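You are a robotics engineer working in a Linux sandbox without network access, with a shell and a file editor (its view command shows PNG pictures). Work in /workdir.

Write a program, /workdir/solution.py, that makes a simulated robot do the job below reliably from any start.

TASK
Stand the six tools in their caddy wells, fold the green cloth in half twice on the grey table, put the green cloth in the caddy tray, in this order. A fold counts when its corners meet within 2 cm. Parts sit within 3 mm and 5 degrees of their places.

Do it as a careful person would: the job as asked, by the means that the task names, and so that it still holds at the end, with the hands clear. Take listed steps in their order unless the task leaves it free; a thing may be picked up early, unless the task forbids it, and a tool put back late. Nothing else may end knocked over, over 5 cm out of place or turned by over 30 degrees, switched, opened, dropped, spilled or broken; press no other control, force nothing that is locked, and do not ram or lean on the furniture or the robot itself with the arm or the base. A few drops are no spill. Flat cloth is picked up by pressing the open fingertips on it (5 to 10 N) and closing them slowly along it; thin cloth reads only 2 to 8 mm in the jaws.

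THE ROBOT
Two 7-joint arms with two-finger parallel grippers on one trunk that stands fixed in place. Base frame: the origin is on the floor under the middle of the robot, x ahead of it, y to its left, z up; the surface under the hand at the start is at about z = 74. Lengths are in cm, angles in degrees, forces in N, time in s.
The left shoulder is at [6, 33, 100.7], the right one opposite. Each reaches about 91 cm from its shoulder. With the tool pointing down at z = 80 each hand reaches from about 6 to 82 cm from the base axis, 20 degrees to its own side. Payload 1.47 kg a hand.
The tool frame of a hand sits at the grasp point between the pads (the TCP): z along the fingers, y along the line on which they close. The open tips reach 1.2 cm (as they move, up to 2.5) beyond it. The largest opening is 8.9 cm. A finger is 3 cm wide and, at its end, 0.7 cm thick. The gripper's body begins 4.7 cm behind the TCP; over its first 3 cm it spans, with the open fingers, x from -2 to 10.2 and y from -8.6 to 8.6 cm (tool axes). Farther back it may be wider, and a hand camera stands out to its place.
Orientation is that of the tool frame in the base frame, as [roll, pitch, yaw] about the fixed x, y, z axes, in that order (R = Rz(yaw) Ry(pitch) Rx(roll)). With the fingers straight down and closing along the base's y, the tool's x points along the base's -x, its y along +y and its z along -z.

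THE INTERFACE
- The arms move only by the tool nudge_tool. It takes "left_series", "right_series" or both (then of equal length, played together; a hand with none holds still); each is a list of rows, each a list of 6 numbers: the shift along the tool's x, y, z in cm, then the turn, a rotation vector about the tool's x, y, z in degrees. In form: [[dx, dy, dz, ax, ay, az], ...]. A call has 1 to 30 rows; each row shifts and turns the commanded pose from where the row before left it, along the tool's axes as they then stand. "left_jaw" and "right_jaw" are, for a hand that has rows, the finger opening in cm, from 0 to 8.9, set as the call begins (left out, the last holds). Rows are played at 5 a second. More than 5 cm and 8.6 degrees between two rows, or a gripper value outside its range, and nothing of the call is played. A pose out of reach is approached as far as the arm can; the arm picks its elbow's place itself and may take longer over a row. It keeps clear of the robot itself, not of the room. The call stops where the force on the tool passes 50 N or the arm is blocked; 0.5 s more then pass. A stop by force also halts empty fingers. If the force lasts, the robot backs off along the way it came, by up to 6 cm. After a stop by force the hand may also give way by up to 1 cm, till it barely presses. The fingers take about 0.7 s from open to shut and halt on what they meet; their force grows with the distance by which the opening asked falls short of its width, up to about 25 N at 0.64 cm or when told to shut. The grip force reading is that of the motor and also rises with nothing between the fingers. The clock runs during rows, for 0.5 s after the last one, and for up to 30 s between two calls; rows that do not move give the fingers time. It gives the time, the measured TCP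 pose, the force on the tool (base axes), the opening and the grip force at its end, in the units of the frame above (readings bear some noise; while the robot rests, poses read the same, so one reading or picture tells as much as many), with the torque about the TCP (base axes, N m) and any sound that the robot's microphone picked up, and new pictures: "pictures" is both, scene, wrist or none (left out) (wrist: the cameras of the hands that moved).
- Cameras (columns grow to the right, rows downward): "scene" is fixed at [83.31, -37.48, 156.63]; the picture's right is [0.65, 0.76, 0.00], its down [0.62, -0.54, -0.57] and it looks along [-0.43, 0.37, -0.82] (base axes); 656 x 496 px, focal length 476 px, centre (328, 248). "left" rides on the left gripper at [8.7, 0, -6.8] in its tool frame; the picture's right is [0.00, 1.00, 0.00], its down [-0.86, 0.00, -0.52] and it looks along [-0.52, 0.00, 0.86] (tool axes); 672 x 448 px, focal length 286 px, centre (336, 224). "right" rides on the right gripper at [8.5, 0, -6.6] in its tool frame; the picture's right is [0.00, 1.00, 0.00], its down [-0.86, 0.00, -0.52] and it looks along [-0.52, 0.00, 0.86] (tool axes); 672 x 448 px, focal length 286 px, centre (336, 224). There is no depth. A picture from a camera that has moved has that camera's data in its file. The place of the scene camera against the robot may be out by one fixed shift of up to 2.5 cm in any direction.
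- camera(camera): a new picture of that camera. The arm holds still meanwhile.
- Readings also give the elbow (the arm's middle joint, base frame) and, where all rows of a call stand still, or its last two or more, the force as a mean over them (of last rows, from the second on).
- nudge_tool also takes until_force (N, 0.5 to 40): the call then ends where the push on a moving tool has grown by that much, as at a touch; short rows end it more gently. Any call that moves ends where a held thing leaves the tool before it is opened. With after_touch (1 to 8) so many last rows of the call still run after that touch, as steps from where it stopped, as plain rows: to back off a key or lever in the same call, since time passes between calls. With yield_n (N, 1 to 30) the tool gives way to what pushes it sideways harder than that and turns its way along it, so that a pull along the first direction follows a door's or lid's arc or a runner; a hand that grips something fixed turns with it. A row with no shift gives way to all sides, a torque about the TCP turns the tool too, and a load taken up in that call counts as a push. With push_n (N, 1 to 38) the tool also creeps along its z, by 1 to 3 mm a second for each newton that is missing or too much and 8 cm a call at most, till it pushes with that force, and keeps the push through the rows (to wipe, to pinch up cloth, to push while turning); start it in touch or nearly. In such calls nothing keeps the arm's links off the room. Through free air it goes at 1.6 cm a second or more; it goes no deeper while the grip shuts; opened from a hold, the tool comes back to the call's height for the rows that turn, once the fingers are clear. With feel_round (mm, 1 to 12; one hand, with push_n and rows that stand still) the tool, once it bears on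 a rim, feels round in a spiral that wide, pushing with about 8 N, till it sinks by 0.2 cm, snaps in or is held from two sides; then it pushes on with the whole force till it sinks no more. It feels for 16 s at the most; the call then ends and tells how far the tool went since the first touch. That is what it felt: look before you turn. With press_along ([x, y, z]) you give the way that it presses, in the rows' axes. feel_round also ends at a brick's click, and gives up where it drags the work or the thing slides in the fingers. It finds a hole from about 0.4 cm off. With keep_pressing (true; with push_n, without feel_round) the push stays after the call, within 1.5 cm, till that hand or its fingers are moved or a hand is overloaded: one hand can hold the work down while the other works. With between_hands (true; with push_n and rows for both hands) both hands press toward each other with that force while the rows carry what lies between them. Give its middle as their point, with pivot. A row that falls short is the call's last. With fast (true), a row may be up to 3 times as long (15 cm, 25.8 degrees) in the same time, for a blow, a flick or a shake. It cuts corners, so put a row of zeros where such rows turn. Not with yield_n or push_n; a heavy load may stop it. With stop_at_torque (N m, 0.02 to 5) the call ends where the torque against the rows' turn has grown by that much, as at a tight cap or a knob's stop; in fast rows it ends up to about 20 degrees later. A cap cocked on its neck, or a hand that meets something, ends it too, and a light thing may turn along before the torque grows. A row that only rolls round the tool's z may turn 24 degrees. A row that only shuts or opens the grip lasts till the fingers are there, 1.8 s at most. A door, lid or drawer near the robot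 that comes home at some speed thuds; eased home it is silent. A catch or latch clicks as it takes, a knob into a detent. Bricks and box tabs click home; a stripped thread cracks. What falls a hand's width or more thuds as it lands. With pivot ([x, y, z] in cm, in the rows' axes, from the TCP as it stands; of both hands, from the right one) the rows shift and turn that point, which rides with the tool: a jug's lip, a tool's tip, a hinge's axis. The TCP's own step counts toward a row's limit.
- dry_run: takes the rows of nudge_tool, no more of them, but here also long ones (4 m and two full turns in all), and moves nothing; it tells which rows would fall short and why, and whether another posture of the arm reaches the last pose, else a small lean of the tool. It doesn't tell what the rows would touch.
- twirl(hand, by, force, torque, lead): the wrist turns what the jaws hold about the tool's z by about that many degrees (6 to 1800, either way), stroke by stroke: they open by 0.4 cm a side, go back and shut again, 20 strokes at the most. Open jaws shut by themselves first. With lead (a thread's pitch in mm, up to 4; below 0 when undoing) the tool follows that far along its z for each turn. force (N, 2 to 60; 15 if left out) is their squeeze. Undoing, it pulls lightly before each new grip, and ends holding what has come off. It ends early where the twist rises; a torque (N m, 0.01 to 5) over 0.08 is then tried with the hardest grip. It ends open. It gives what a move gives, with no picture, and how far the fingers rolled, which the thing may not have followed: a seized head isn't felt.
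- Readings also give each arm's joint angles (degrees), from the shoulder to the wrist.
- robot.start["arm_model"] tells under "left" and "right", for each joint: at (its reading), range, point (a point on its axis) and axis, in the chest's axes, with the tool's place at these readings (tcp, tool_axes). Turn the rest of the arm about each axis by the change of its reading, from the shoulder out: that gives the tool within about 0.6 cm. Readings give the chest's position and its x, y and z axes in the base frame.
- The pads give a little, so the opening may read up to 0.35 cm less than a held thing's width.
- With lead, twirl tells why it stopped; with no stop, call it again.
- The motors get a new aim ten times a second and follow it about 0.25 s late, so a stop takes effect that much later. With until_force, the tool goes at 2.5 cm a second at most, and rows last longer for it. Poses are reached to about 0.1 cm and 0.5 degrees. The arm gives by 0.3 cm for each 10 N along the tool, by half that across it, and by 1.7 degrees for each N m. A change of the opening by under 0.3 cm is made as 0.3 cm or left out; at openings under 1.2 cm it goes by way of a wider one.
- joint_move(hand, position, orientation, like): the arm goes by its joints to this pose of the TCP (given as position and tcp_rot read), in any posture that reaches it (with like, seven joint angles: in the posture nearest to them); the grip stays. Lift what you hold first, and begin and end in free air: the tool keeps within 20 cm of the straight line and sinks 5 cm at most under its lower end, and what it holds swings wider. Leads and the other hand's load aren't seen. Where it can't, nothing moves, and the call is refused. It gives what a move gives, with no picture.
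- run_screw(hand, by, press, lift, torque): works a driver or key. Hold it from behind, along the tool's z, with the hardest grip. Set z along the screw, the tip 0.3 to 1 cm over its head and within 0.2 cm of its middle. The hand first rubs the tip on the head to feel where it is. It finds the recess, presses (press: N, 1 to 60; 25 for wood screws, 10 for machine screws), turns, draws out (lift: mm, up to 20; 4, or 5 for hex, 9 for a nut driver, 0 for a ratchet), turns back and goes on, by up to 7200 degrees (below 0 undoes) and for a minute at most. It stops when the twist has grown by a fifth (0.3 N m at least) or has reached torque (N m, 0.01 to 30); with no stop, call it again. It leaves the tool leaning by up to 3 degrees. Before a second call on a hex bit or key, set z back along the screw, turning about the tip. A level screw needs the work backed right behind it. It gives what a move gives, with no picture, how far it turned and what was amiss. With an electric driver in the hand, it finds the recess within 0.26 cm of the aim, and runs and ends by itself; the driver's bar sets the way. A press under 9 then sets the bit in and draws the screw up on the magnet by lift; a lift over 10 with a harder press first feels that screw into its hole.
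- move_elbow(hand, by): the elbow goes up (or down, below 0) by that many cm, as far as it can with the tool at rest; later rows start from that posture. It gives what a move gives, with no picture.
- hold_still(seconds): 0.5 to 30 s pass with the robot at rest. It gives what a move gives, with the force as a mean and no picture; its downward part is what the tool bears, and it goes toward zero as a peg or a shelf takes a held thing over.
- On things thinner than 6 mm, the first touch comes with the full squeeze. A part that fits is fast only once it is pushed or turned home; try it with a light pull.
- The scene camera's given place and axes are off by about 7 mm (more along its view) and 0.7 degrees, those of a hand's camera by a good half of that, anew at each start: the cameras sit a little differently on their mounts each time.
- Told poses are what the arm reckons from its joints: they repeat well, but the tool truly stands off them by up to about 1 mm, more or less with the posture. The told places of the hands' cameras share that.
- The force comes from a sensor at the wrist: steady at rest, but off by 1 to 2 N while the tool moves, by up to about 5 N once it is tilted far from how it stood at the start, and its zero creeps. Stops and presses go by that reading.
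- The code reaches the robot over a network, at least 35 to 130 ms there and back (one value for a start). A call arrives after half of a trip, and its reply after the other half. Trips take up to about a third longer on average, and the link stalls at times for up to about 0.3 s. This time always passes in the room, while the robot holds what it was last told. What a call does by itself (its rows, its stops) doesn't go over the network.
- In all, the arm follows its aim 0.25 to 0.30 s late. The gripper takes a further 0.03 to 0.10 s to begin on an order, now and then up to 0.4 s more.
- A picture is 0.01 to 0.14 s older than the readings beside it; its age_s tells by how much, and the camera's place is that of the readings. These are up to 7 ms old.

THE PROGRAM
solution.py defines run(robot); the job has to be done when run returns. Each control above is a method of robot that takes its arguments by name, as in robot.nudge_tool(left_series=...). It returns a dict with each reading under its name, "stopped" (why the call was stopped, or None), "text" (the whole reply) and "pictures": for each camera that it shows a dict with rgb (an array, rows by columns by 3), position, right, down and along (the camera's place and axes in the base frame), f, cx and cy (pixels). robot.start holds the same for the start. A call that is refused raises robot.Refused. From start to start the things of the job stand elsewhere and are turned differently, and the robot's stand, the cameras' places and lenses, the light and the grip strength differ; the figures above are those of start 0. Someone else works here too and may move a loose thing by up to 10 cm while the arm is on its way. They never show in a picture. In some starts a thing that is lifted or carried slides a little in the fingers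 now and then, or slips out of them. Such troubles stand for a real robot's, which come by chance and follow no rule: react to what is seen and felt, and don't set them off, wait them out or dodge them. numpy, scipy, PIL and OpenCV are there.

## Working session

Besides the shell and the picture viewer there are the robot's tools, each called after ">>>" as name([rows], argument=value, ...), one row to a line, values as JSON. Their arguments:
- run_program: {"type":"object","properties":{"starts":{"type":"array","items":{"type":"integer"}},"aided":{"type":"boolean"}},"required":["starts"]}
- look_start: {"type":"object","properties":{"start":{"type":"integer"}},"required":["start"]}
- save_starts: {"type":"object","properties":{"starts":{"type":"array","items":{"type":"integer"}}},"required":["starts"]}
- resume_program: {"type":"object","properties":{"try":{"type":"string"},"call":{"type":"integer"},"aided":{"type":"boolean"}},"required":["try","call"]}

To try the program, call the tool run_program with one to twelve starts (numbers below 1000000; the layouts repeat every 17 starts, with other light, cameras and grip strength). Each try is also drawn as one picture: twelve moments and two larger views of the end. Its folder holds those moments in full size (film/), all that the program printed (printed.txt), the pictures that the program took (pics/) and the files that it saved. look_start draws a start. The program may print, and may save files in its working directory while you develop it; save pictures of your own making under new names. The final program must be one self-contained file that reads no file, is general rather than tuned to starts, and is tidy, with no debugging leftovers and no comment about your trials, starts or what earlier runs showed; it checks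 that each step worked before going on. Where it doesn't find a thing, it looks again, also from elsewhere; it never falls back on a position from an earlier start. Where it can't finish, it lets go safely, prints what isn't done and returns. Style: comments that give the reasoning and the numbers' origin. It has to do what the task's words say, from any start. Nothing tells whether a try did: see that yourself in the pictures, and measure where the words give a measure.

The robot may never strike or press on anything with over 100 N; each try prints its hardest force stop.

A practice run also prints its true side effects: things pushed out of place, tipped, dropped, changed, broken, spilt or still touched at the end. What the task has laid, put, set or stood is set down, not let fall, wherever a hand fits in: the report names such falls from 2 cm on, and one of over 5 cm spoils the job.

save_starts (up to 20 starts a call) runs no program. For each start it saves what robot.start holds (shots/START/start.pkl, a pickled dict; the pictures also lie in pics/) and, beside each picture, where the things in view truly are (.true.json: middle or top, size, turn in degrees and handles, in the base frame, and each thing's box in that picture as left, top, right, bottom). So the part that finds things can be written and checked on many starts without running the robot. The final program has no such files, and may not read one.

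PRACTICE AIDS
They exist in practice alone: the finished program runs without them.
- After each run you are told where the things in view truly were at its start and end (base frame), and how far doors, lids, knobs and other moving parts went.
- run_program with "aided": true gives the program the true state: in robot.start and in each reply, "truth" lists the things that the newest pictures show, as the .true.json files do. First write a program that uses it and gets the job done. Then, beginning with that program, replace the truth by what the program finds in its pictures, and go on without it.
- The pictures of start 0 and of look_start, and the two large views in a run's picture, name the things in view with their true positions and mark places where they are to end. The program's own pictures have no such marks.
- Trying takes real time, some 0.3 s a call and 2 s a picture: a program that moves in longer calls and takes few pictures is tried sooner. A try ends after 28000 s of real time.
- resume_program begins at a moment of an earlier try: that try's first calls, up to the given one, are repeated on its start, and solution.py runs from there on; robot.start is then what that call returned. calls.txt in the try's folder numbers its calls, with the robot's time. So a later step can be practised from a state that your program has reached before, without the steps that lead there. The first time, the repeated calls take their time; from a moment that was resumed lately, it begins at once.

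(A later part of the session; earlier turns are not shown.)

>>> run_program(starts=[0,1,2,3,5,6,7,8,10,11,14,15], aided=true)

```text
start 0: the program ran to its end; ended at 490 s after 213 calls; force stops 0; side effects: none; picture: runs/033_start0/film.png
truly, at the start (base frame, cm): putty pot middle [41.5, 10.2, 76.9], turned -91.0 degrees; lens fluid bottle middle [42.1, 17.2, 77.4], turned -91.0 degrees; air blower middle [32.6, 14.3, 79.8], turned -91.0 degrees; red lens brush middle [32.2, 20.8, 78.8], turned -91.0 degrees; screen spray middle [33.0, 7.6, 79.5], turned -91.0 degrees; swab tube middle [41.2, 22.5, 78.5], turned -91.0 degrees; green cloth middle [52.0, -23.1, 75.6], its own corners [[56.9, -13.6, 74.1], [49.6, -18.9, 74.1], [45.6, -36.6, 74.1], [61.5, -19.9, 74.1]], 27% lying open; grey table top [63.5, -37.2, 74.0], turned -90.0 degrees; caddy tray top [37.4, 14.8, 74.4], turned -91.0 degrees; cleaning caddy middle [42.4, 14.7, 75.2], turned -91.0 degrees; thumb nut middle [51.3, 44.2, 83.6], turned -90.0 degrees; scrap tray middle [53.5, 35.5, 75.2], turned -90.0 degrees; battery cell middle [51.3, 47.1, 78.1], turned -90.0 degrees; contact lid middle [51.3, 50.5, 82.2], turned -90.0 degrees; cell frame middle [51.3, 50.5, 81.0], turned -90.0 degrees; scorched cell middle [51.3, 49.4, 78.1], turned -90.0 degrees
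truly, at the end (base frame, cm): putty pot middle [41.5, 10.2, 76.9], turned -91.0 degrees; lens fluid bottle middle [42.1, 17.2, 77.4], turned -91.0 degrees; air blower middle [32.6, 14.3, 79.8], turned -91.0 degrees; red lens brush middle [32.2, 20.8, 78.8], turned -91.0 degrees; screen spray middle [33.0, 7.6, 79.5], turned -91.0 degrees; swab tube middle [41.2, 22.5, 78.5], turned -91.0 degrees; green cloth middle [40.1, -41.0, 75.0], its own corners [[45.3, -32.0, 75.0], [44.7, -32.1, 74.7], [42.5, -29.8, 74.1], [41.9, -37.0, 74.1]], 26% lying open; grey table top [63.5, -37.2, 74.0], turned -90.0 degrees; caddy tray top [37.4, 14.8, 74.4], turned -91.0 degrees; cleaning caddy middle [42.4, 14.7, 75.2], turned -91.0 degrees; thumb nut middle [51.3, 44.2, 83.6], turned -90.0 degrees; scrap tray middle [53.5, 35.5, 75.2], turned -90.0 degrees

start 1: the program ran to its end; ended at 463 s after 198 calls; force stops 0; side effects: none; picture: runs/033_start1/film.png
truly, at the start (base frame, cm): putty pot middle [45.2, 3.5, 76.9], turned 52.0 degrees; lens fluid bottle middle [40.5, -1.7, 77.4], turned 52.0 degrees; air blower middle [49.8, -5.2, 79.8], turned 52.0 degrees; red lens brush middle [46.2, -10.6, 78.8], turned 52.0 degrees; screen spray middle [53.5, 0.4, 79.5], turned 52.0 degrees; swab tube middle [38.0, -6.5, 78.5], turned 52.0 degrees; green cloth middle [36.2, -38.8, 76.1], its own corners [[42.7, -30.0, 74.1], [33.1, -36.1, 74.1], [27.5, -49.4, 74.1], [42.8, -38.8, 74.2]], 19% lying open; grey table top [58.5, -47.2, 74.0], turned -90.0 degrees; caddy tray top [45.7, -2.7, 74.4], turned 52.0 degrees; cleaning caddy middle [41.8, 0.4, 75.2], turned 52.0 degrees; thumb nut middle [46.3, 34.2, 83.6], turned -90.0 degrees; scrap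 tray middle [48.5, 25.5, 75.2], turned -90.0 degrees; battery cell middle [46.3, 37.1, 78.1], turned -90.0 degrees; contact lid middle [46.3, 40.5, 82.2], turned -90.0 degrees; cell frame middle [46.3, 40.5, 81.0], turned -90.0 degrees; powerpack base middle [46.3, 40.5, 79.0], turned -90.0 degrees
truly, at the end (base frame, cm): putty pot middle [45.2, 3.5, 76.9], turned 52.0 degrees; lens fluid bottle middle [40.5, -1.7, 77.4], turned 52.0 degrees; air blower middle [49.8, -5.2, 79.8], turned 52.0 degrees; red lens brush middle [46.2, -10.6, 78.8], turned 52.0 degrees; screen spray middle [53.5, 0.4, 79.5], turned 52.0 degrees; swab tube middle [38.0, -6.5, 78.5], turned 52.0 degrees; green cloth middle [41.5, -44.2, 75.2], its own corners [[46.9, -38.6, 76.6], [38.1, -31.7, 74.1], [42.4, -44.4, 74.1], [46.9, -39.4, 74.2]], 27% lying open; grey table top [58.5, -47.2, 74.0], turned -90.0 degrees; thumb nut middle [46.3, 34.2, 83.6], turned -90.0 degrees; cleaning caddy middle [41.8, 0.4, 75.2], turned 52.0 degrees; scrap tray middle [48.5, 25.5, 75.2], turned -90.0 degrees; contact lid middle [46.3, 40.5, 82.2], turned -90.0 degrees; battery cell middle [46.3, 37.1, 78.1], turned -90.0 degrees; cell frame middle [46.3, 40.5, 81.0], turned -90.0 degrees; thumb nut middle [46.3, 46.8, 83.6], turned -90.0 degrees; powerpack base middle [46.3, 40.5, 79.0], turned -90.0 degrees

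start 2: the program ran to its end; ended at 456 s after 198 calls; force stops 0; side effects: none; picture: runs/033_start2/film.png
truly, at the start (base frame, cm): putty pot middle [38.2, 14.7, 76.9], turned 87.0 degrees; lens fluid bottle middle [37.2, 7.7, 77.4], turned 87.0 degrees; air blower middle [46.9, 10.1, 79.8], turned 87.0 degrees; red lens brush middle [47.0, 3.6, 78.8], turned 87.0 degrees; screen spray middle [46.8, 16.8, 79.5], turned 87.0 degrees; swab tube middle [37.9, 2.4, 78.5], turned 87.0 degrees; green cloth middle [44.5, -22.7, 75.7], its own corners [[51.0, -13.9, 74.2], [42.4, -20.2, 74.1], [34.7, -29.7, 74.1], [54.2, -20.1, 74.1]], 25% lying open; grey table top [58.5, -42.2, 74.0], turned -90.0 degrees; caddy tray top [42.1, 9.9, 74.4], turned 87.0 degrees; cleaning caddy middle [37.1, 10.2, 75.2], turned 87.0 degrees; thumb nut middle [46.3, 39.2, 83.6], turned -90.0 degrees; scrap tray middle [48.5, 30.5, 75.2], turned -90.0 degrees; contact lid middle [46.3, 45.5, 82.2], turned -90.0 degrees; battery cell middle [46.3, 42.1, 78.1], turned -90.0 degrees; cell frame middle [46.3, 45.5, 81.0], turned -90.0 degrees
truly, at the end (base frame, cm): putty pot middle [38.2, 14.7, 76.9], turned 87.0 degrees; lens fluid bottle middle [37.2, 7.7, 77.4], turned 87.0 degrees; air blower middle [46.9, 10.1, 79.8], turned 87.0 degrees; red lens brush middle [47.0, 3.6, 78.8], turned 87.0 degrees; screen spray middle [46.8, 16.8, 79.5], turned 87.0 degrees; swab tube middle [37.9, 2.4, 78.5], turned 87.0 degrees; green cloth middle [43.3, -39.3, 74.6], its own corners [[51.7, -31.1, 74.5], [48.6, -30.2, 74.6], [50.7, -33.4, 74.1], [50.2, -31.6, 75.0]], 27% lying open; grey table top [58.5, -42.2, 74.0], turned -90.0 degrees; caddy tray top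 [42.1, 9.9, 74.4], turned 87.0 degrees; cleaning caddy middle [37.1, 10.2, 75.2], turned 87.0 degrees; thumb nut middle [46.3, 39.2, 83.6], turned -90.0 degrees; scrap tray middle [48.5, 30.5, 75.2], turned -90.0 degrees; contact lid middle [46.3, 45.5, 82.2], turned -90.0 degrees; powerpack base middle [46.3, 45.5, 79.0], turned -90.0 degrees

start 3: the program ran to its end; ended at 483 s after 213 calls; force stops 0; side effects: none; picture: runs/033_start3/film.png
truly, at the start (base frame, cm): putty pot middle [44.9, 8.7, 76.9], turned 94.0 degrees; lens fluid bottle middle [44.9, 1.7, 77.4], turned 94.0 degrees; air blower middle [54.1, 5.4, 79.8], turned 94.0 degrees; red lens brush middle [55.1, -1.0, 78.8], turned 94.0 degrees; screen spray middle [53.1, 12.1, 79.5], turned 94.0 degrees; swab tube middle [46.3, -3.5, 78.5], turned 94.0 degrees; green cloth middle [39.2, -26.8, 75.6], its own corners [[46.1, -18.1, 74.1], [37.2, -22.1, 74.1], [29.3, -36.1, 74.1], [47.8, -25.8, 74.2]], 25% lying open; grey table top [58.5, -42.2, 74.0], turned -90.0 degrees; caddy tray top [49.4, 4.6, 74.4], turned 94.0 degrees; cleaning caddy middle [44.4, 4.2, 75.2], turned 94.0 degrees; scrap tray middle [48.5, 30.5, 75.2], turned -90.0 degrees; thumb nut middle [46.3, 39.2, 83.6], turned -90.0 degrees; battery cell middle [46.3, 42.1, 78.1], turned -90.0 degrees; contact lid middle [46.3, 45.5, 82.2], turned -90.0 degrees; cell frame middle [46.3, 45.5, 81.0], turned -90.0 degrees; powerpack base middle [46.3, 45.5, 79.0], turned -90.0 degrees
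truly, at the end (base frame, cm): putty pot middle [44.9, 8.7, 76.9], turned 94.0 degrees; lens fluid bottle middle [44.9, 1.7, 77.4], turned 94.0 degrees; air blower middle [54.1, 5.4, 79.8], turned 94.0 degrees; red lens brush middle [55.1, -1.0, 78.8], turned 94.0 degrees; screen spray middle [53.1, 12.1, 79.5], turned 94.0 degrees; swab tube middle [46.3, -3.5, 78.5], turned 94.0 degrees; green cloth middle [42.2, -38.9, 74.7], its own corners [[48.1, -37.1, 74.1], [49.0, -31.2, 74.6], [49.8, -30.1, 74.1], [49.1, -33.1, 74.1]], 27% lying open; grey table top [58.5, -42.2, 74.0], turned -90.0 degrees; caddy tray top [49.4, 4.6, 74.4], turned 94.0 degrees; cleaning caddy middle [44.4, 4.2, 75.2], turned 94.0 degrees; scrap tray middle [48.5, 30.5, 75.2], turned -90.0 degrees

start 5: the program ran to its end; ended at 455 s after 192 calls; force stops 0; side effects: none; picture: runs/033_start5/film.png
truly, at the start (base frame, cm): putty pot middle [39.1, -3.0, 76.9], turned -87.0 degrees; lens fluid bottle middle [39.3, 4.0, 77.4], turned -87.0 degrees; air blower middle [29.9, 0.6, 79.8], turned -87.0 degrees; red lens brush middle [29.1, 7.0, 78.8], turned -87.0 degrees; screen spray middle [30.7, -6.1, 79.5], turned -87.0 degrees; swab tube middle [38.1, 9.2, 78.5], turned -87.0 degrees; green cloth middle [39.4, -24.9, 76.0], its own corners [[46.9, -17.4, 74.6], [37.9, -21.9, 74.1], [34.9, -37.3, 74.1], [45.3, -22.1, 74.1]], 23% lying open; grey table top [58.5, -42.2, 74.0], turned -90.0 degrees; caddy tray top [34.7, 1.3, 74.4], turned -87.0 degrees; cleaning caddy middle [39.7, 1.5, 75.2], turned -87.0 degrees; scrap tray middle [48.5, 30.5, 75.2], turned -90.0 degrees; thumb nut middle [46.3, 39.2, 83.6], turned -90.0 degrees; battery cell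 middle [46.3, 42.1, 78.1], turned -90.0 degrees; contact lid middle [46.3, 45.5, 82.2], turned -90.0 degrees; cell frame middle [46.3, 45.5, 81.0], turned -90.0 degrees
truly, at the end (base frame, cm): putty pot middle [39.1, -3.0, 76.9], turned -87.0 degrees; lens fluid bottle middle [39.3, 4.0, 77.4], turned -87.0 degrees; air blower middle [29.9, 0.6, 79.8], turned -87.0 degrees; red lens brush middle [29.1, 7.0, 78.8], turned -87.0 degrees; screen spray middle [30.7, -6.1, 79.5], turned -87.0 degrees; swab tube middle [38.1, 9.2, 78.5], turned -87.0 degrees; green cloth middle [41.3, -39.8, 74.5], its own corners [[48.0, -33.5, 76.5], [49.0, -32.8, 74.1], [48.4, -30.6, 74.8], [47.1, -32.8, 76.3]], 27% lying open; caddy tray top [34.7, 1.3, 74.4], turned -87.0 degrees; cleaning caddy middle [39.7, 1.5, 75.2], turned -87.0 degrees; thumb nut middle [46.3, 39.2, 83.6], turned -90.0 degrees; scrap tray middle [48.5, 30.5, 75.2], turned -90.0 degrees; contact lid middle [46.3, 45.5, 82.2], turned -90.0 degrees; cell frame middle [46.3, 45.5, 81.0], turned -90.0 degrees; powerpack base middle [46.3, 45.5, 79.0], turned -90.0 degrees; thumb nut middle [46.3, 51.8, 83.6], turned -90.0 degrees

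start 6: the program crashed; ended at 446 s after 198 calls; force stops 0; side effects: none; picture: runs/033_start6/film.png
truly, at the start (base frame, cm): putty pot middle [44.4, 12.8, 76.9], turned 122.0 degrees; lens fluid bottle middle [47.6, 6.6, 77.4], turned 122.0 degrees; air blower middle [54.1, 14.2, 79.8], turned 122.0 degrees; red lens brush middle [58.0, 8.9, 78.8], turned 122.0 degrees; screen spray middle [50.2, 19.6, 79.5], turned 122.0 degrees; swab tube middle [51.3, 2.6, 78.5], turned 122.0 degrees; green cloth middle [44.3, -29.9, 75.6], its own corners [[51.2, -20.2, 74.1], [43.2, -25.9, 74.1], [33.8, -39.2, 74.1], [49.8, -34.7, 74.1]], 24% lying open; grey table top [63.5, -42.2, 74.0], turned -90.0 degrees; caddy tray top [50.3, 11.2, 74.4], turned 122.0 degrees; cleaning caddy middle [46.1, 8.6, 75.2], turned 122.0 degrees; thumb nut middle [51.3, 39.2, 83.6], turned -90.0 degrees; scrap tray middle [53.5, 30.5, 75.2], turned -90.0 degrees; battery cell middle [51.3, 42.1, 78.1], turned -90.0 degrees; contact lid middle [51.3, 45.5, 82.2], turned -90.0 degrees; cell frame middle [51.3, 45.5, 81.0], turned -90.0 degrees; scorched cell middle [51.3, 44.4, 78.1], turned -90.0 degrees
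truly, at the end (base frame, cm): putty pot middle [44.4, 12.8, 76.9], turned 122.0 degrees; lens fluid bottle middle [47.6, 6.6, 77.4], turned 122.0 degrees; air blower middle [54.1, 14.2, 79.8], turned 122.0 degrees; red lens brush middle [58.0, 8.9, 78.8], turned 122.0 degrees; screen spray middle [50.2, 19.6, 79.5], turned 122.0 degrees; swab tube middle [51.3, 2.6, 78.5], turned 122.0 degrees; green cloth middle [39.4, -26.9, 74.7], its own corners [[45.3, -13.6, 75.5], [44.9, -33.8, 76.8], [45.7, -31.1, 74.3], [48.4, -14.5, 74.1]], 39% lying open; grey table top [63.5, -42.2, 74.0], turned -90.0 degrees; caddy tray top [50.3, 11.2, 74.4], turned 122.0 degrees; cleaning caddy middle [46.1, 8.6, 75.2], turned 122.0 degrees
Traceback (most recent call last):
  File "solution.py", line 1890, in guarded
    try: return f(c, *a)
                ~^^^^^^^
  File "solution.py", line 1942, in <lambda>
    if (ends := c.middle_line(o)) is not None: guarded(c, lambda c: c.fold_once(o, ends))
                                                                    ~~~~~~~~~~~^^^^^^^^^
  File "solution.py", line 1658, in fold_once
    self.lay_fold({"left": np.array([x, y]), "right": np.array([x, y - apart])}, yaws, -AHEAD)
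    ~~~~~~~~~~~~~^^^^^^^^^^^^^^^^^^^^^^^^^^^^^^^^^^^^^^^^^^^^^^^^^^^^^^^^^^^^^^^^^^^^^^^^^^^^^
  File "solution.py", line 1636, in lay_fold
    self.hands.lay(ends, yaws, way, [(on, TABLE + z, lean) for on, z, lean in path], step=2)
    ~~~~~~~~~~~~~~^^^^^^^^^^^^^^^^^^^^^^^^^^^^^^^^^^^^^^^^^^^^^^^^^^^^^^^^^^^^^^^^^^^^^^^^^^
  File "solution.py", line 1391, in lay
    self.carry(**{hand: poses[1:] for hand, poses in ways.items()}, step=step)
    ~~~~~~~~~~^^^^^^^^^^^^^^^^^^^^^^^^^^^^^^^^^^^^^^^^^^^^^^^^^^^^^^^^^^^^^^^^
  File "solution.py", line 1321, in carry
    self.place.go(**move)
    ~~~~~~~~~~~~~^^^^^^^^
  File "solution.py", line 848, in go
    raise Setback(f"the {hand} arm doesn't get there")
<run_path>.Setback: the left arm doesn't get there

During handling of the above exception, another exception occurred:

Traceback (most recent call last):
  File "solution.py", line 1942, in run
    if (ends := c.middle_line(o)) is not None: guarded(c, lambda c: c.fold_once(o, ends))
                                               ~~~~~~~^^^^^^^^^^^^^^^^^^^^^^^^^^^^^^^^^^^
  File "solution.py", line 1895, in guarded
    for h in HANDS: c.place.straighten(h); c.place.park(h)
                                           ~~~~~~~~~~~~^^^
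  File "solution.py", line 862, in park
    self.go(**{hand: self.way_to(hand, PARKED[hand])})
    ~~~~~~~^^^^^^^^^^^^^^^^^^^^^^^^^^^^^^^^^^^^^^^^^^^
  File "solution.py", line 848, in go
    raise Setback(f"the {hand} arm doesn't get there")
<run_path>.Setback: the left arm doesn't get there

start 7: the program ran to its end; ended at 504 s after 193 calls; force stops 0; side effects: none; picture: runs/033_start7/film.png
truly, at the start (base frame, cm): putty pot middle [45.5, 17.9, 76.9], turned 88.0 degrees; lens fluid bottle middle [44.7, 10.9, 77.4], turned 88.0 degrees; air blower middle [54.3, 13.5, 79.8], turned 88.0 degrees; red lens brush middle [54.6, 7.0, 78.8], turned 88.0 degrees; screen spray middle [54.1, 20.2, 79.5], turned 88.0 degrees; swab tube middle [45.5, 5.5, 78.5], turned 88.0 degrees; green cloth middle [40.6, -21.8, 76.0], its own corners [[46.8, -15.1, 74.5], [37.4, -18.1, 74.1], [34.9, -33.4, 74.1], [48.5, -22.4, 74.1]], 22% lying open; grey table top [58.5, -32.2, 74.0], turned -90.0 degrees; caddy tray top [49.5, 13.2, 74.4], turned 88.0 degrees; cleaning caddy middle [44.5, 13.4, 75.2], turned 88.0 degrees; scrap tray middle [48.5, 40.5, 75.2], turned -90.0 degrees; thumb nut middle [46.3, 49.2, 83.6], turned -90.0 degrees; battery cell middle [46.3, 52.1, 78.1], turned -90.0 degrees; contact lid middle [46.3, 55.5, 82.2], turned -90.0 degrees; cell frame middle [46.3, 55.5, 81.0], turned -90.0 degrees
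truly, at the end (base frame, cm): lens fluid bottle middle [44.7, 10.9, 77.4], turned 88.0 degrees; air blower middle [54.3, 13.5, 79.8], turned 88.0 degrees; red lens brush middle [54.6, 7.0, 78.8], turned 88.0 degrees; screen spray middle [54.1, 20.2, 79.5], turned 88.0 degrees; swab tube middle [45.5, 5.5, 78.5], turned 88.0 degrees; green cloth middle [53.1, -26.7, 74.4], its own corners [[47.4, -12.0, 74.4], [43.0, -40.6, 74.1], [58.5, -42.9, 74.2], [57.0, -12.9, 74.9]], 68% lying open; grey table top [58.5, -32.2, 74.0], turned -90.0 degrees; orange t-shirt middle [83.7, -32.9, 78.4], its own corners (two of the hem, then the upper outer ends) [[74.3, -33.7, 74.3], [84.7, -31.1, 74.2], [75.6, -45.8, 75.2], [76.8, -27.0, 74.1]], the middle of its top edge [94.7, -36.1, 74.5], 12% lying open; cleaning caddy middle [44.5, 13.4, 75.2], turned 88.0 degrees; mailer leaflet middle [86.4, -76.2, 87.3], turned -90.0 degrees

start 8: the program ran to its end; ended at 367 s after 170 calls; force stops 0; side effects: none; picture: runs/033_start8/film.png
truly, at the start (base frame, cm): putty pot middle [45.4, 12.5, 76.9], turned 91.0 degrees; lens fluid bottle middle [45.1, 5.5, 77.4], turned 91.0 degrees; air blower middle [54.5, 8.7, 79.8], turned 91.0 degrees; red lens brush middle [55.1, 2.2, 78.8], turned 91.0 degrees; screen spray middle [53.8, 15.4, 79.5], turned 91.0 degrees; swab tube middle [46.2, 0.2, 78.5], turned 91.0 degrees; green cloth middle [42.6, -32.7, 75.7], its own corners [[46.6, -23.7, 74.1], [37.8, -29.6, 74.1], [32.4, -40.9, 74.1], [48.3, -34.6, 74.7]], 26% lying open; grey table top [58.5, -47.2, 74.0], turned -90.0 degrees; caddy tray top [49.7, 8.1, 74.4], turned 91.0 degrees; cleaning caddy middle [44.7, 8.0, 75.2], turned 91.0 degrees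; thumb nut middle [46.3, 34.2, 83.6], turned -90.0 degrees; scrap tray middle [48.5, 25.5, 75.2], turned -90.0 degrees; contact lid middle [46.3, 40.5, 82.2], turned -90.0 degrees; cell frame middle [46.3, 40.5, 81.0], turned -90.0 degrees; powerpack base middle [46.3, 40.5, 79.0], turned -90.0 degrees; thumb nut middle [46.3, 46.8, 83.6], turned -90.0 degrees
truly, at the end (base frame, cm): putty pot middle [45.4, 12.5, 76.9], turned 91.0 degrees; lens fluid bottle middle [45.1, 5.5, 77.4], turned 91.0 degrees; air blower middle [54.5, 8.7, 79.8], turned 91.0 degrees; red lens brush middle [55.1, 2.2, 78.8], turned 91.0 degrees; screen spray middle [53.8, 15.4, 79.5], turned 91.0 degrees; swab tube middle [46.2, 0.2, 78.5], turned 91.0 degrees; green cloth middle [42.2, -34.3, 75.3], its own corners [[40.4, -18.5, 74.1], [39.7, -35.1, 74.1], [48.1, -32.9, 74.7], [47.7, -31.3, 74.8]], 27% lying open; grey table top [58.5, -47.2, 74.0], turned -90.0 degrees; caddy tray top [49.7, 8.1, 74.4], turned 91.0 degrees; cleaning caddy middle [44.7, 8.0, 75.2], turned 91.0 degrees; thumb nut middle [46.3, 34.2, 83.6], turned -90.0 degrees; scrap tray middle [48.5, 25.5, 75.2], turned -90.0 degrees; contact lid middle [46.3, 40.5, 82.2], turned -90.0 degrees; cell frame middle [46.3, 40.5, 81.0], turned -90.0 degrees; thumb nut middle [46.3, 46.8, 83.6], turned -90.0 degrees; powerpack base middle [46.3, 40.5, 79.0], turned -90.0 degrees

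start 10: the program ran to its end; ended at 571 s after 252 calls; force stops 0; side effects: none; picture: runs/033_start10/film.png
truly, at the start (base frame, cm): putty pot middle [42.8, 1.6, 76.9], turned -78.0 degrees; lens fluid bottle middle [41.8, 8.6, 77.4], turned -78.0 degrees; air blower middle [33.2, 3.6, 79.8], turned -78.0 degrees; red lens brush middle [31.3, 9.8, 78.8], turned -78.0 degrees; screen spray middle [35.1, -2.8, 79.5], turned -78.0 degrees; swab tube middle [39.7, 13.5, 78.5], turned -78.0 degrees; green cloth middle [41.6, -29.6, 75.9], its own corners [[47.8, -20.5, 74.1], [38.5, -25.6, 74.1], [31.4, -38.1, 74.1], [44.3, -30.0, 74.2]], 21% lying open; grey table top [58.5, -42.2, 74.0], turned -90.0 degrees; caddy tray top [37.8, 5.1, 74.4], turned -78.0 degrees; cleaning caddy middle [42.7, 6.2, 75.2], turned -78.0 degrees; thumb nut middle [46.3, 39.2, 83.6], turned -90.0 degrees; scrap tray middle [48.5, 30.5, 75.2], turned -90.0 degrees; orange t-shirt middle [83.7, -42.9, 78.4], its own corners (two of the hem, then the upper outer ends) [[74.3, -43.7, 74.3], [84.7, -41.1, 74.2], [75.6, -55.8, 75.2], [76.8, -37.0, 74.1]], the middle of its top edge [94.7, -46.1, 74.5], 12% lying open
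truly, at the end (base frame, cm): putty pot middle [42.6, 2.2, 76.9], turned -79.0 degrees; lens fluid bottle middle [41.8, 9.2, 77.4], turned -79.0 degrees; air blower middle [33.0, 4.5, 79.8], turned -79.0 degrees; red lens brush middle [31.3, 10.8, 78.8], turned -79.0 degrees; screen spray middle [34.9, -1.9, 79.5], turned -74.0 degrees; swab tube middle [39.8, 14.2, 78.5], turned -79.0 degrees; green cloth middle [39.5, -37.8, 74.5], its own corners [[48.1, -30.5, 75.8], [45.4, -30.2, 75.3], [46.3, -30.4, 74.5], [46.7, -31.9, 74.1]], 27% lying open; grey table top [58.5, -42.2, 74.0], turned -90.0 degrees; caddy tray top [37.7, 5.9, 74.4], turned -79.0 degrees; cleaning caddy middle [42.6, 6.8, 75.2], turned -79.0 degrees; scrap tray middle [48.5, 30.5, 75.2], turned -90.0 degrees

start 11: the program crashed; ended at 434 s after 175 calls; force stops 0; side effects: none; picture: runs/033_start11/film.png
truly, at the start (base frame, cm): putty pot middle [41.2, 14.5, 76.9], turned 105.0 degrees; lens fluid bottle middle [42.5, 7.6, 77.4], turned 105.0 degrees; air blower middle [50.9, 12.9, 79.8], turned 105.0 degrees; red lens brush middle [53.0, 6.8, 78.8], turned 105.0 degrees; screen spray middle [48.7, 19.3, 79.5], turned 105.0 degrees; swab tube middle [44.8, 2.7, 78.5], turned 105.0 degrees; green cloth middle [42.4, -24.7, 75.7], its own corners [[51.2, -17.4, 74.2], [42.1, -21.3, 74.1], [31.2, -32.2, 74.1], [48.6, -29.1, 74.1]], 20% lying open; grey table top [58.5, -42.2, 74.0], turned -90.0 degrees; caddy tray top [46.4, 11.2, 74.4], turned 105.0 degrees; cleaning caddy middle [41.6, 10.0, 75.2], turned 105.0 degrees; thumb nut middle [46.3, 39.2, 83.6], turned -90.0 degrees; scrap tray middle [48.5, 30.5, 75.2], turned -90.0 degrees; contact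 lid middle [46.3, 45.5, 82.2], turned -90.0 degrees; battery cell middle [46.3, 42.1, 78.1], turned -90.0 degrees; cell frame middle [46.3, 45.5, 81.0], turned -90.0 degrees; scorched cell middle [46.3, 44.4, 78.1], turned -90.0 degrees
truly, at the end (base frame, cm): putty pot middle [41.2, 14.5, 76.9], turned 105.0 degrees; lens fluid bottle middle [42.5, 7.6, 77.4], turned 105.0 degrees; air blower middle [50.9, 12.9, 79.8], turned 105.0 degrees; red lens brush middle [53.0, 6.8, 78.8], turned 105.0 degrees; screen spray middle [48.7, 19.3, 79.5], turned 105.0 degrees; swab tube middle [44.8, 2.7, 78.5], turned 105.0 degrees; green cloth middle [41.7, -28.8, 74.3], its own corners [[48.0, -12.9, 74.4], [47.9, -16.5, 75.0], [49.2, -45.1, 74.9], [46.9, -43.0, 74.3]], 51% lying open; grey table top [58.5, -42.2, 74.0], turned -90.0 degrees; caddy tray top [46.4, 11.2, 74.4], turned 105.0 degrees; cleaning caddy middle [41.6, 10.0, 75.2], turned 105.0 degrees; scrap tray middle [48.5, 30.5, 75.2], turned -90.0 degrees
Traceback (most recent call last):
  File "solution.py", line 1946, in run
    o = c.hands.look(1); box = o.box(c.fold_way); DEV_state(c, o, box); log('** variant', RIDGE, LEAN); guarded(c, lambda c: c.fold_again(o, box))
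  File "solution.py", line 1213, in look
    view = place.look("right", aimed(on_level(self.where, TABLE), z, -180, tilt=18, off=17))
  File "solution.py", line 882, in look
    self.go(**{hand: self.way_to(hand, in_reach(hand, p))}, jaw=jaw, rest=1, look=True)
    ~~~~~~~^^^^^^^^^^^^^^^^^^^^^^^^^^^^^^^^^^^^^^^^^^^^^^^^^^^^^^^^^^^^^^^^^^^^^^^^^^^^
  File "solution.py", line 848, in go
    raise Setback(f"the {hand} arm doesn't get there")
<run_path>.Setback: the right arm doesn't get there

start 14: the program ran to its end; ended at 619 s after 247 calls; force stops 0; side effects: none; picture: runs/033_start14/film.png
truly, at the start (base frame, cm): putty pot middle [39.5, 12.1, 76.9], turned -164.0 degrees; lens fluid bottle middle [46.3, 13.6, 77.4], turned -164.0 degrees; air blower middle [40.8, 21.9, 79.8], turned -164.0 degrees; red lens brush middle [46.9, 24.2, 78.8], turned -164.0 degrees; screen spray middle [34.5, 19.5, 79.5], turned -164.0 degrees; swab tube middle [51.1, 16.0, 78.5], turned -164.0 degrees; green cloth middle [43.7, -20.4, 75.6], its own corners [[49.2, -10.2, 74.1], [41.9, -16.1, 74.1], [33.0, -29.9, 74.1], [48.7, -23.2, 74.4]], 26% lying open; grey table top [63.5, -37.2, 74.0], turned -90.0 degrees; caddy tray top [42.6, 17.4, 74.4], turned -164.0 degrees; thumb nut middle [51.3, 44.2, 83.6], turned -90.0 degrees; cleaning caddy middle [44.0, 12.6, 75.2], turned -164.0 degrees; scrap tray middle [53.5, 35.5, 75.2], turned -90.0 degrees; contact lid middle [51.3, 50.5, 82.2], turned -90.0 degrees; battery cell middle [51.3, 47.1, 78.1], turned -90.0 degrees; cell frame middle [51.3, 50.5, 81.0], turned -90.0 degrees; scorched cell middle [51.3, 49.4, 78.1], turned -90.0 degrees
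truly, at the end (base frame, cm): putty pot middle [39.5, 12.1, 76.9], turned -164.0 degrees; lens fluid bottle middle [46.3, 13.6, 77.4], turned -164.0 degrees; air blower middle [40.8, 21.9, 79.8], turned -164.0 degrees; red lens brush middle [46.9, 24.2, 78.8], turned -164.0 degrees; screen spray middle [34.5, 19.5, 79.5], turned -164.0 degrees; swab tube middle [51.1, 16.0, 78.5], turned -164.0 degrees; green cloth middle [50.2, -29.1, 74.5], its own corners [[31.9, -17.6, 75.2], [62.5, -15.5, 74.5], [62.3, -38.5, 75.3], [47.9, -31.6, 74.1]], 68% lying open; grey table top [63.5, -37.2, 74.0], turned -90.0 degrees; orange t-shirt middle [88.7, -37.9, 78.4], its own corners (two of the hem, then the upper outer ends) [[79.3, -38.7, 74.3], [89.7, -36.1, 74.2], [80.6, -50.8, 75.2], [81.8, -32.0, 74.1]], the middle of its top edge [99.7, -41.1, 74.5], 12% lying open; cleaning caddy middle [44.0, 12.6, 75.2], turned -164.0 degrees

start 15: the program ran to its end; ended at 504 s after 220 calls; force stops 0; side effects: none; picture: runs/033_start15/film.png
truly, at the start (base frame, cm): putty pot middle [38.6, 13.5, 76.9], turned -125.0 degrees; lens fluid bottle middle [43.1, 18.9, 77.4], turned -125.0 degrees; air blower middle [33.5, 21.9, 79.8], turned -125.0 degrees; red lens brush middle [36.9, 27.5, 78.8], turned -125.0 degrees; screen spray middle [30.1, 16.1, 79.5], turned -125.0 degrees; swab tube middle [45.3, 23.8, 78.5], turned -125.0 degrees; green cloth middle [43.9, -19.5, 75.5], its own corners [[51.0, -10.1, 74.1], [42.5, -16.4, 74.1], [33.3, -31.0, 74.1], [53.4, -23.3, 74.1]], 27% lying open; grey table top [58.5, -32.2, 74.0], turned -90.0 degrees; caddy tray top [37.8, 19.5, 74.4], turned -125.0 degrees; thumb nut middle [46.3, 49.2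, 83.6], turned -90.0 degrees; cleaning caddy middle [41.9, 16.7, 75.2], turned -125.0 degrees; scrap tray middle [48.5, 40.5, 75.2], turned -90.0 degrees; battery cell middle [46.3, 52.1, 78.1], turned -90.0 degrees; contact lid middle [46.3, 55.5, 82.2], turned -90.0 degrees; cell frame middle [46.3, 55.5, 81.0], turned -90.0 degrees; powerpack base middle [46.3, 55.5, 79.0], turned -90.0 degrees
truly, at the end (base frame, cm): putty pot middle [38.6, 13.5, 76.9], turned -125.0 degrees; lens fluid bottle middle [43.1, 18.9, 77.4], turned -125.0 degrees; air blower middle [33.5, 21.9, 79.8], turned -125.0 degrees; red lens brush middle [36.9, 27.5, 78.8], turned -125.0 degrees; screen spray middle [30.1, 16.1, 79.5], turned -125.0 degrees; swab tube middle [45.3, 23.8, 78.5], turned -125.0 degrees; green cloth middle [40.6, -34.2, 75.1], its own corners [[45.6, -28.4, 75.3], [37.8, -22.0, 75.6], [38.5, -30.6, 74.1], [44.8, -34.9, 74.1]], 29% lying open; grey table top [58.5, -32.2, 74.0], turned -90.0 degrees; caddy tray top [37.8, 19.5, 74.4], turned -125.0 degrees; cleaning caddy middle [41.9, 16.7, 75.2], turned -125.0 degrees; scrap tray middle [48.5, 40.5, 75.2], turned -90.0 degrees; thumb nut middle [46.3, 49.2, 83.6], turned -90.0 degrees
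```

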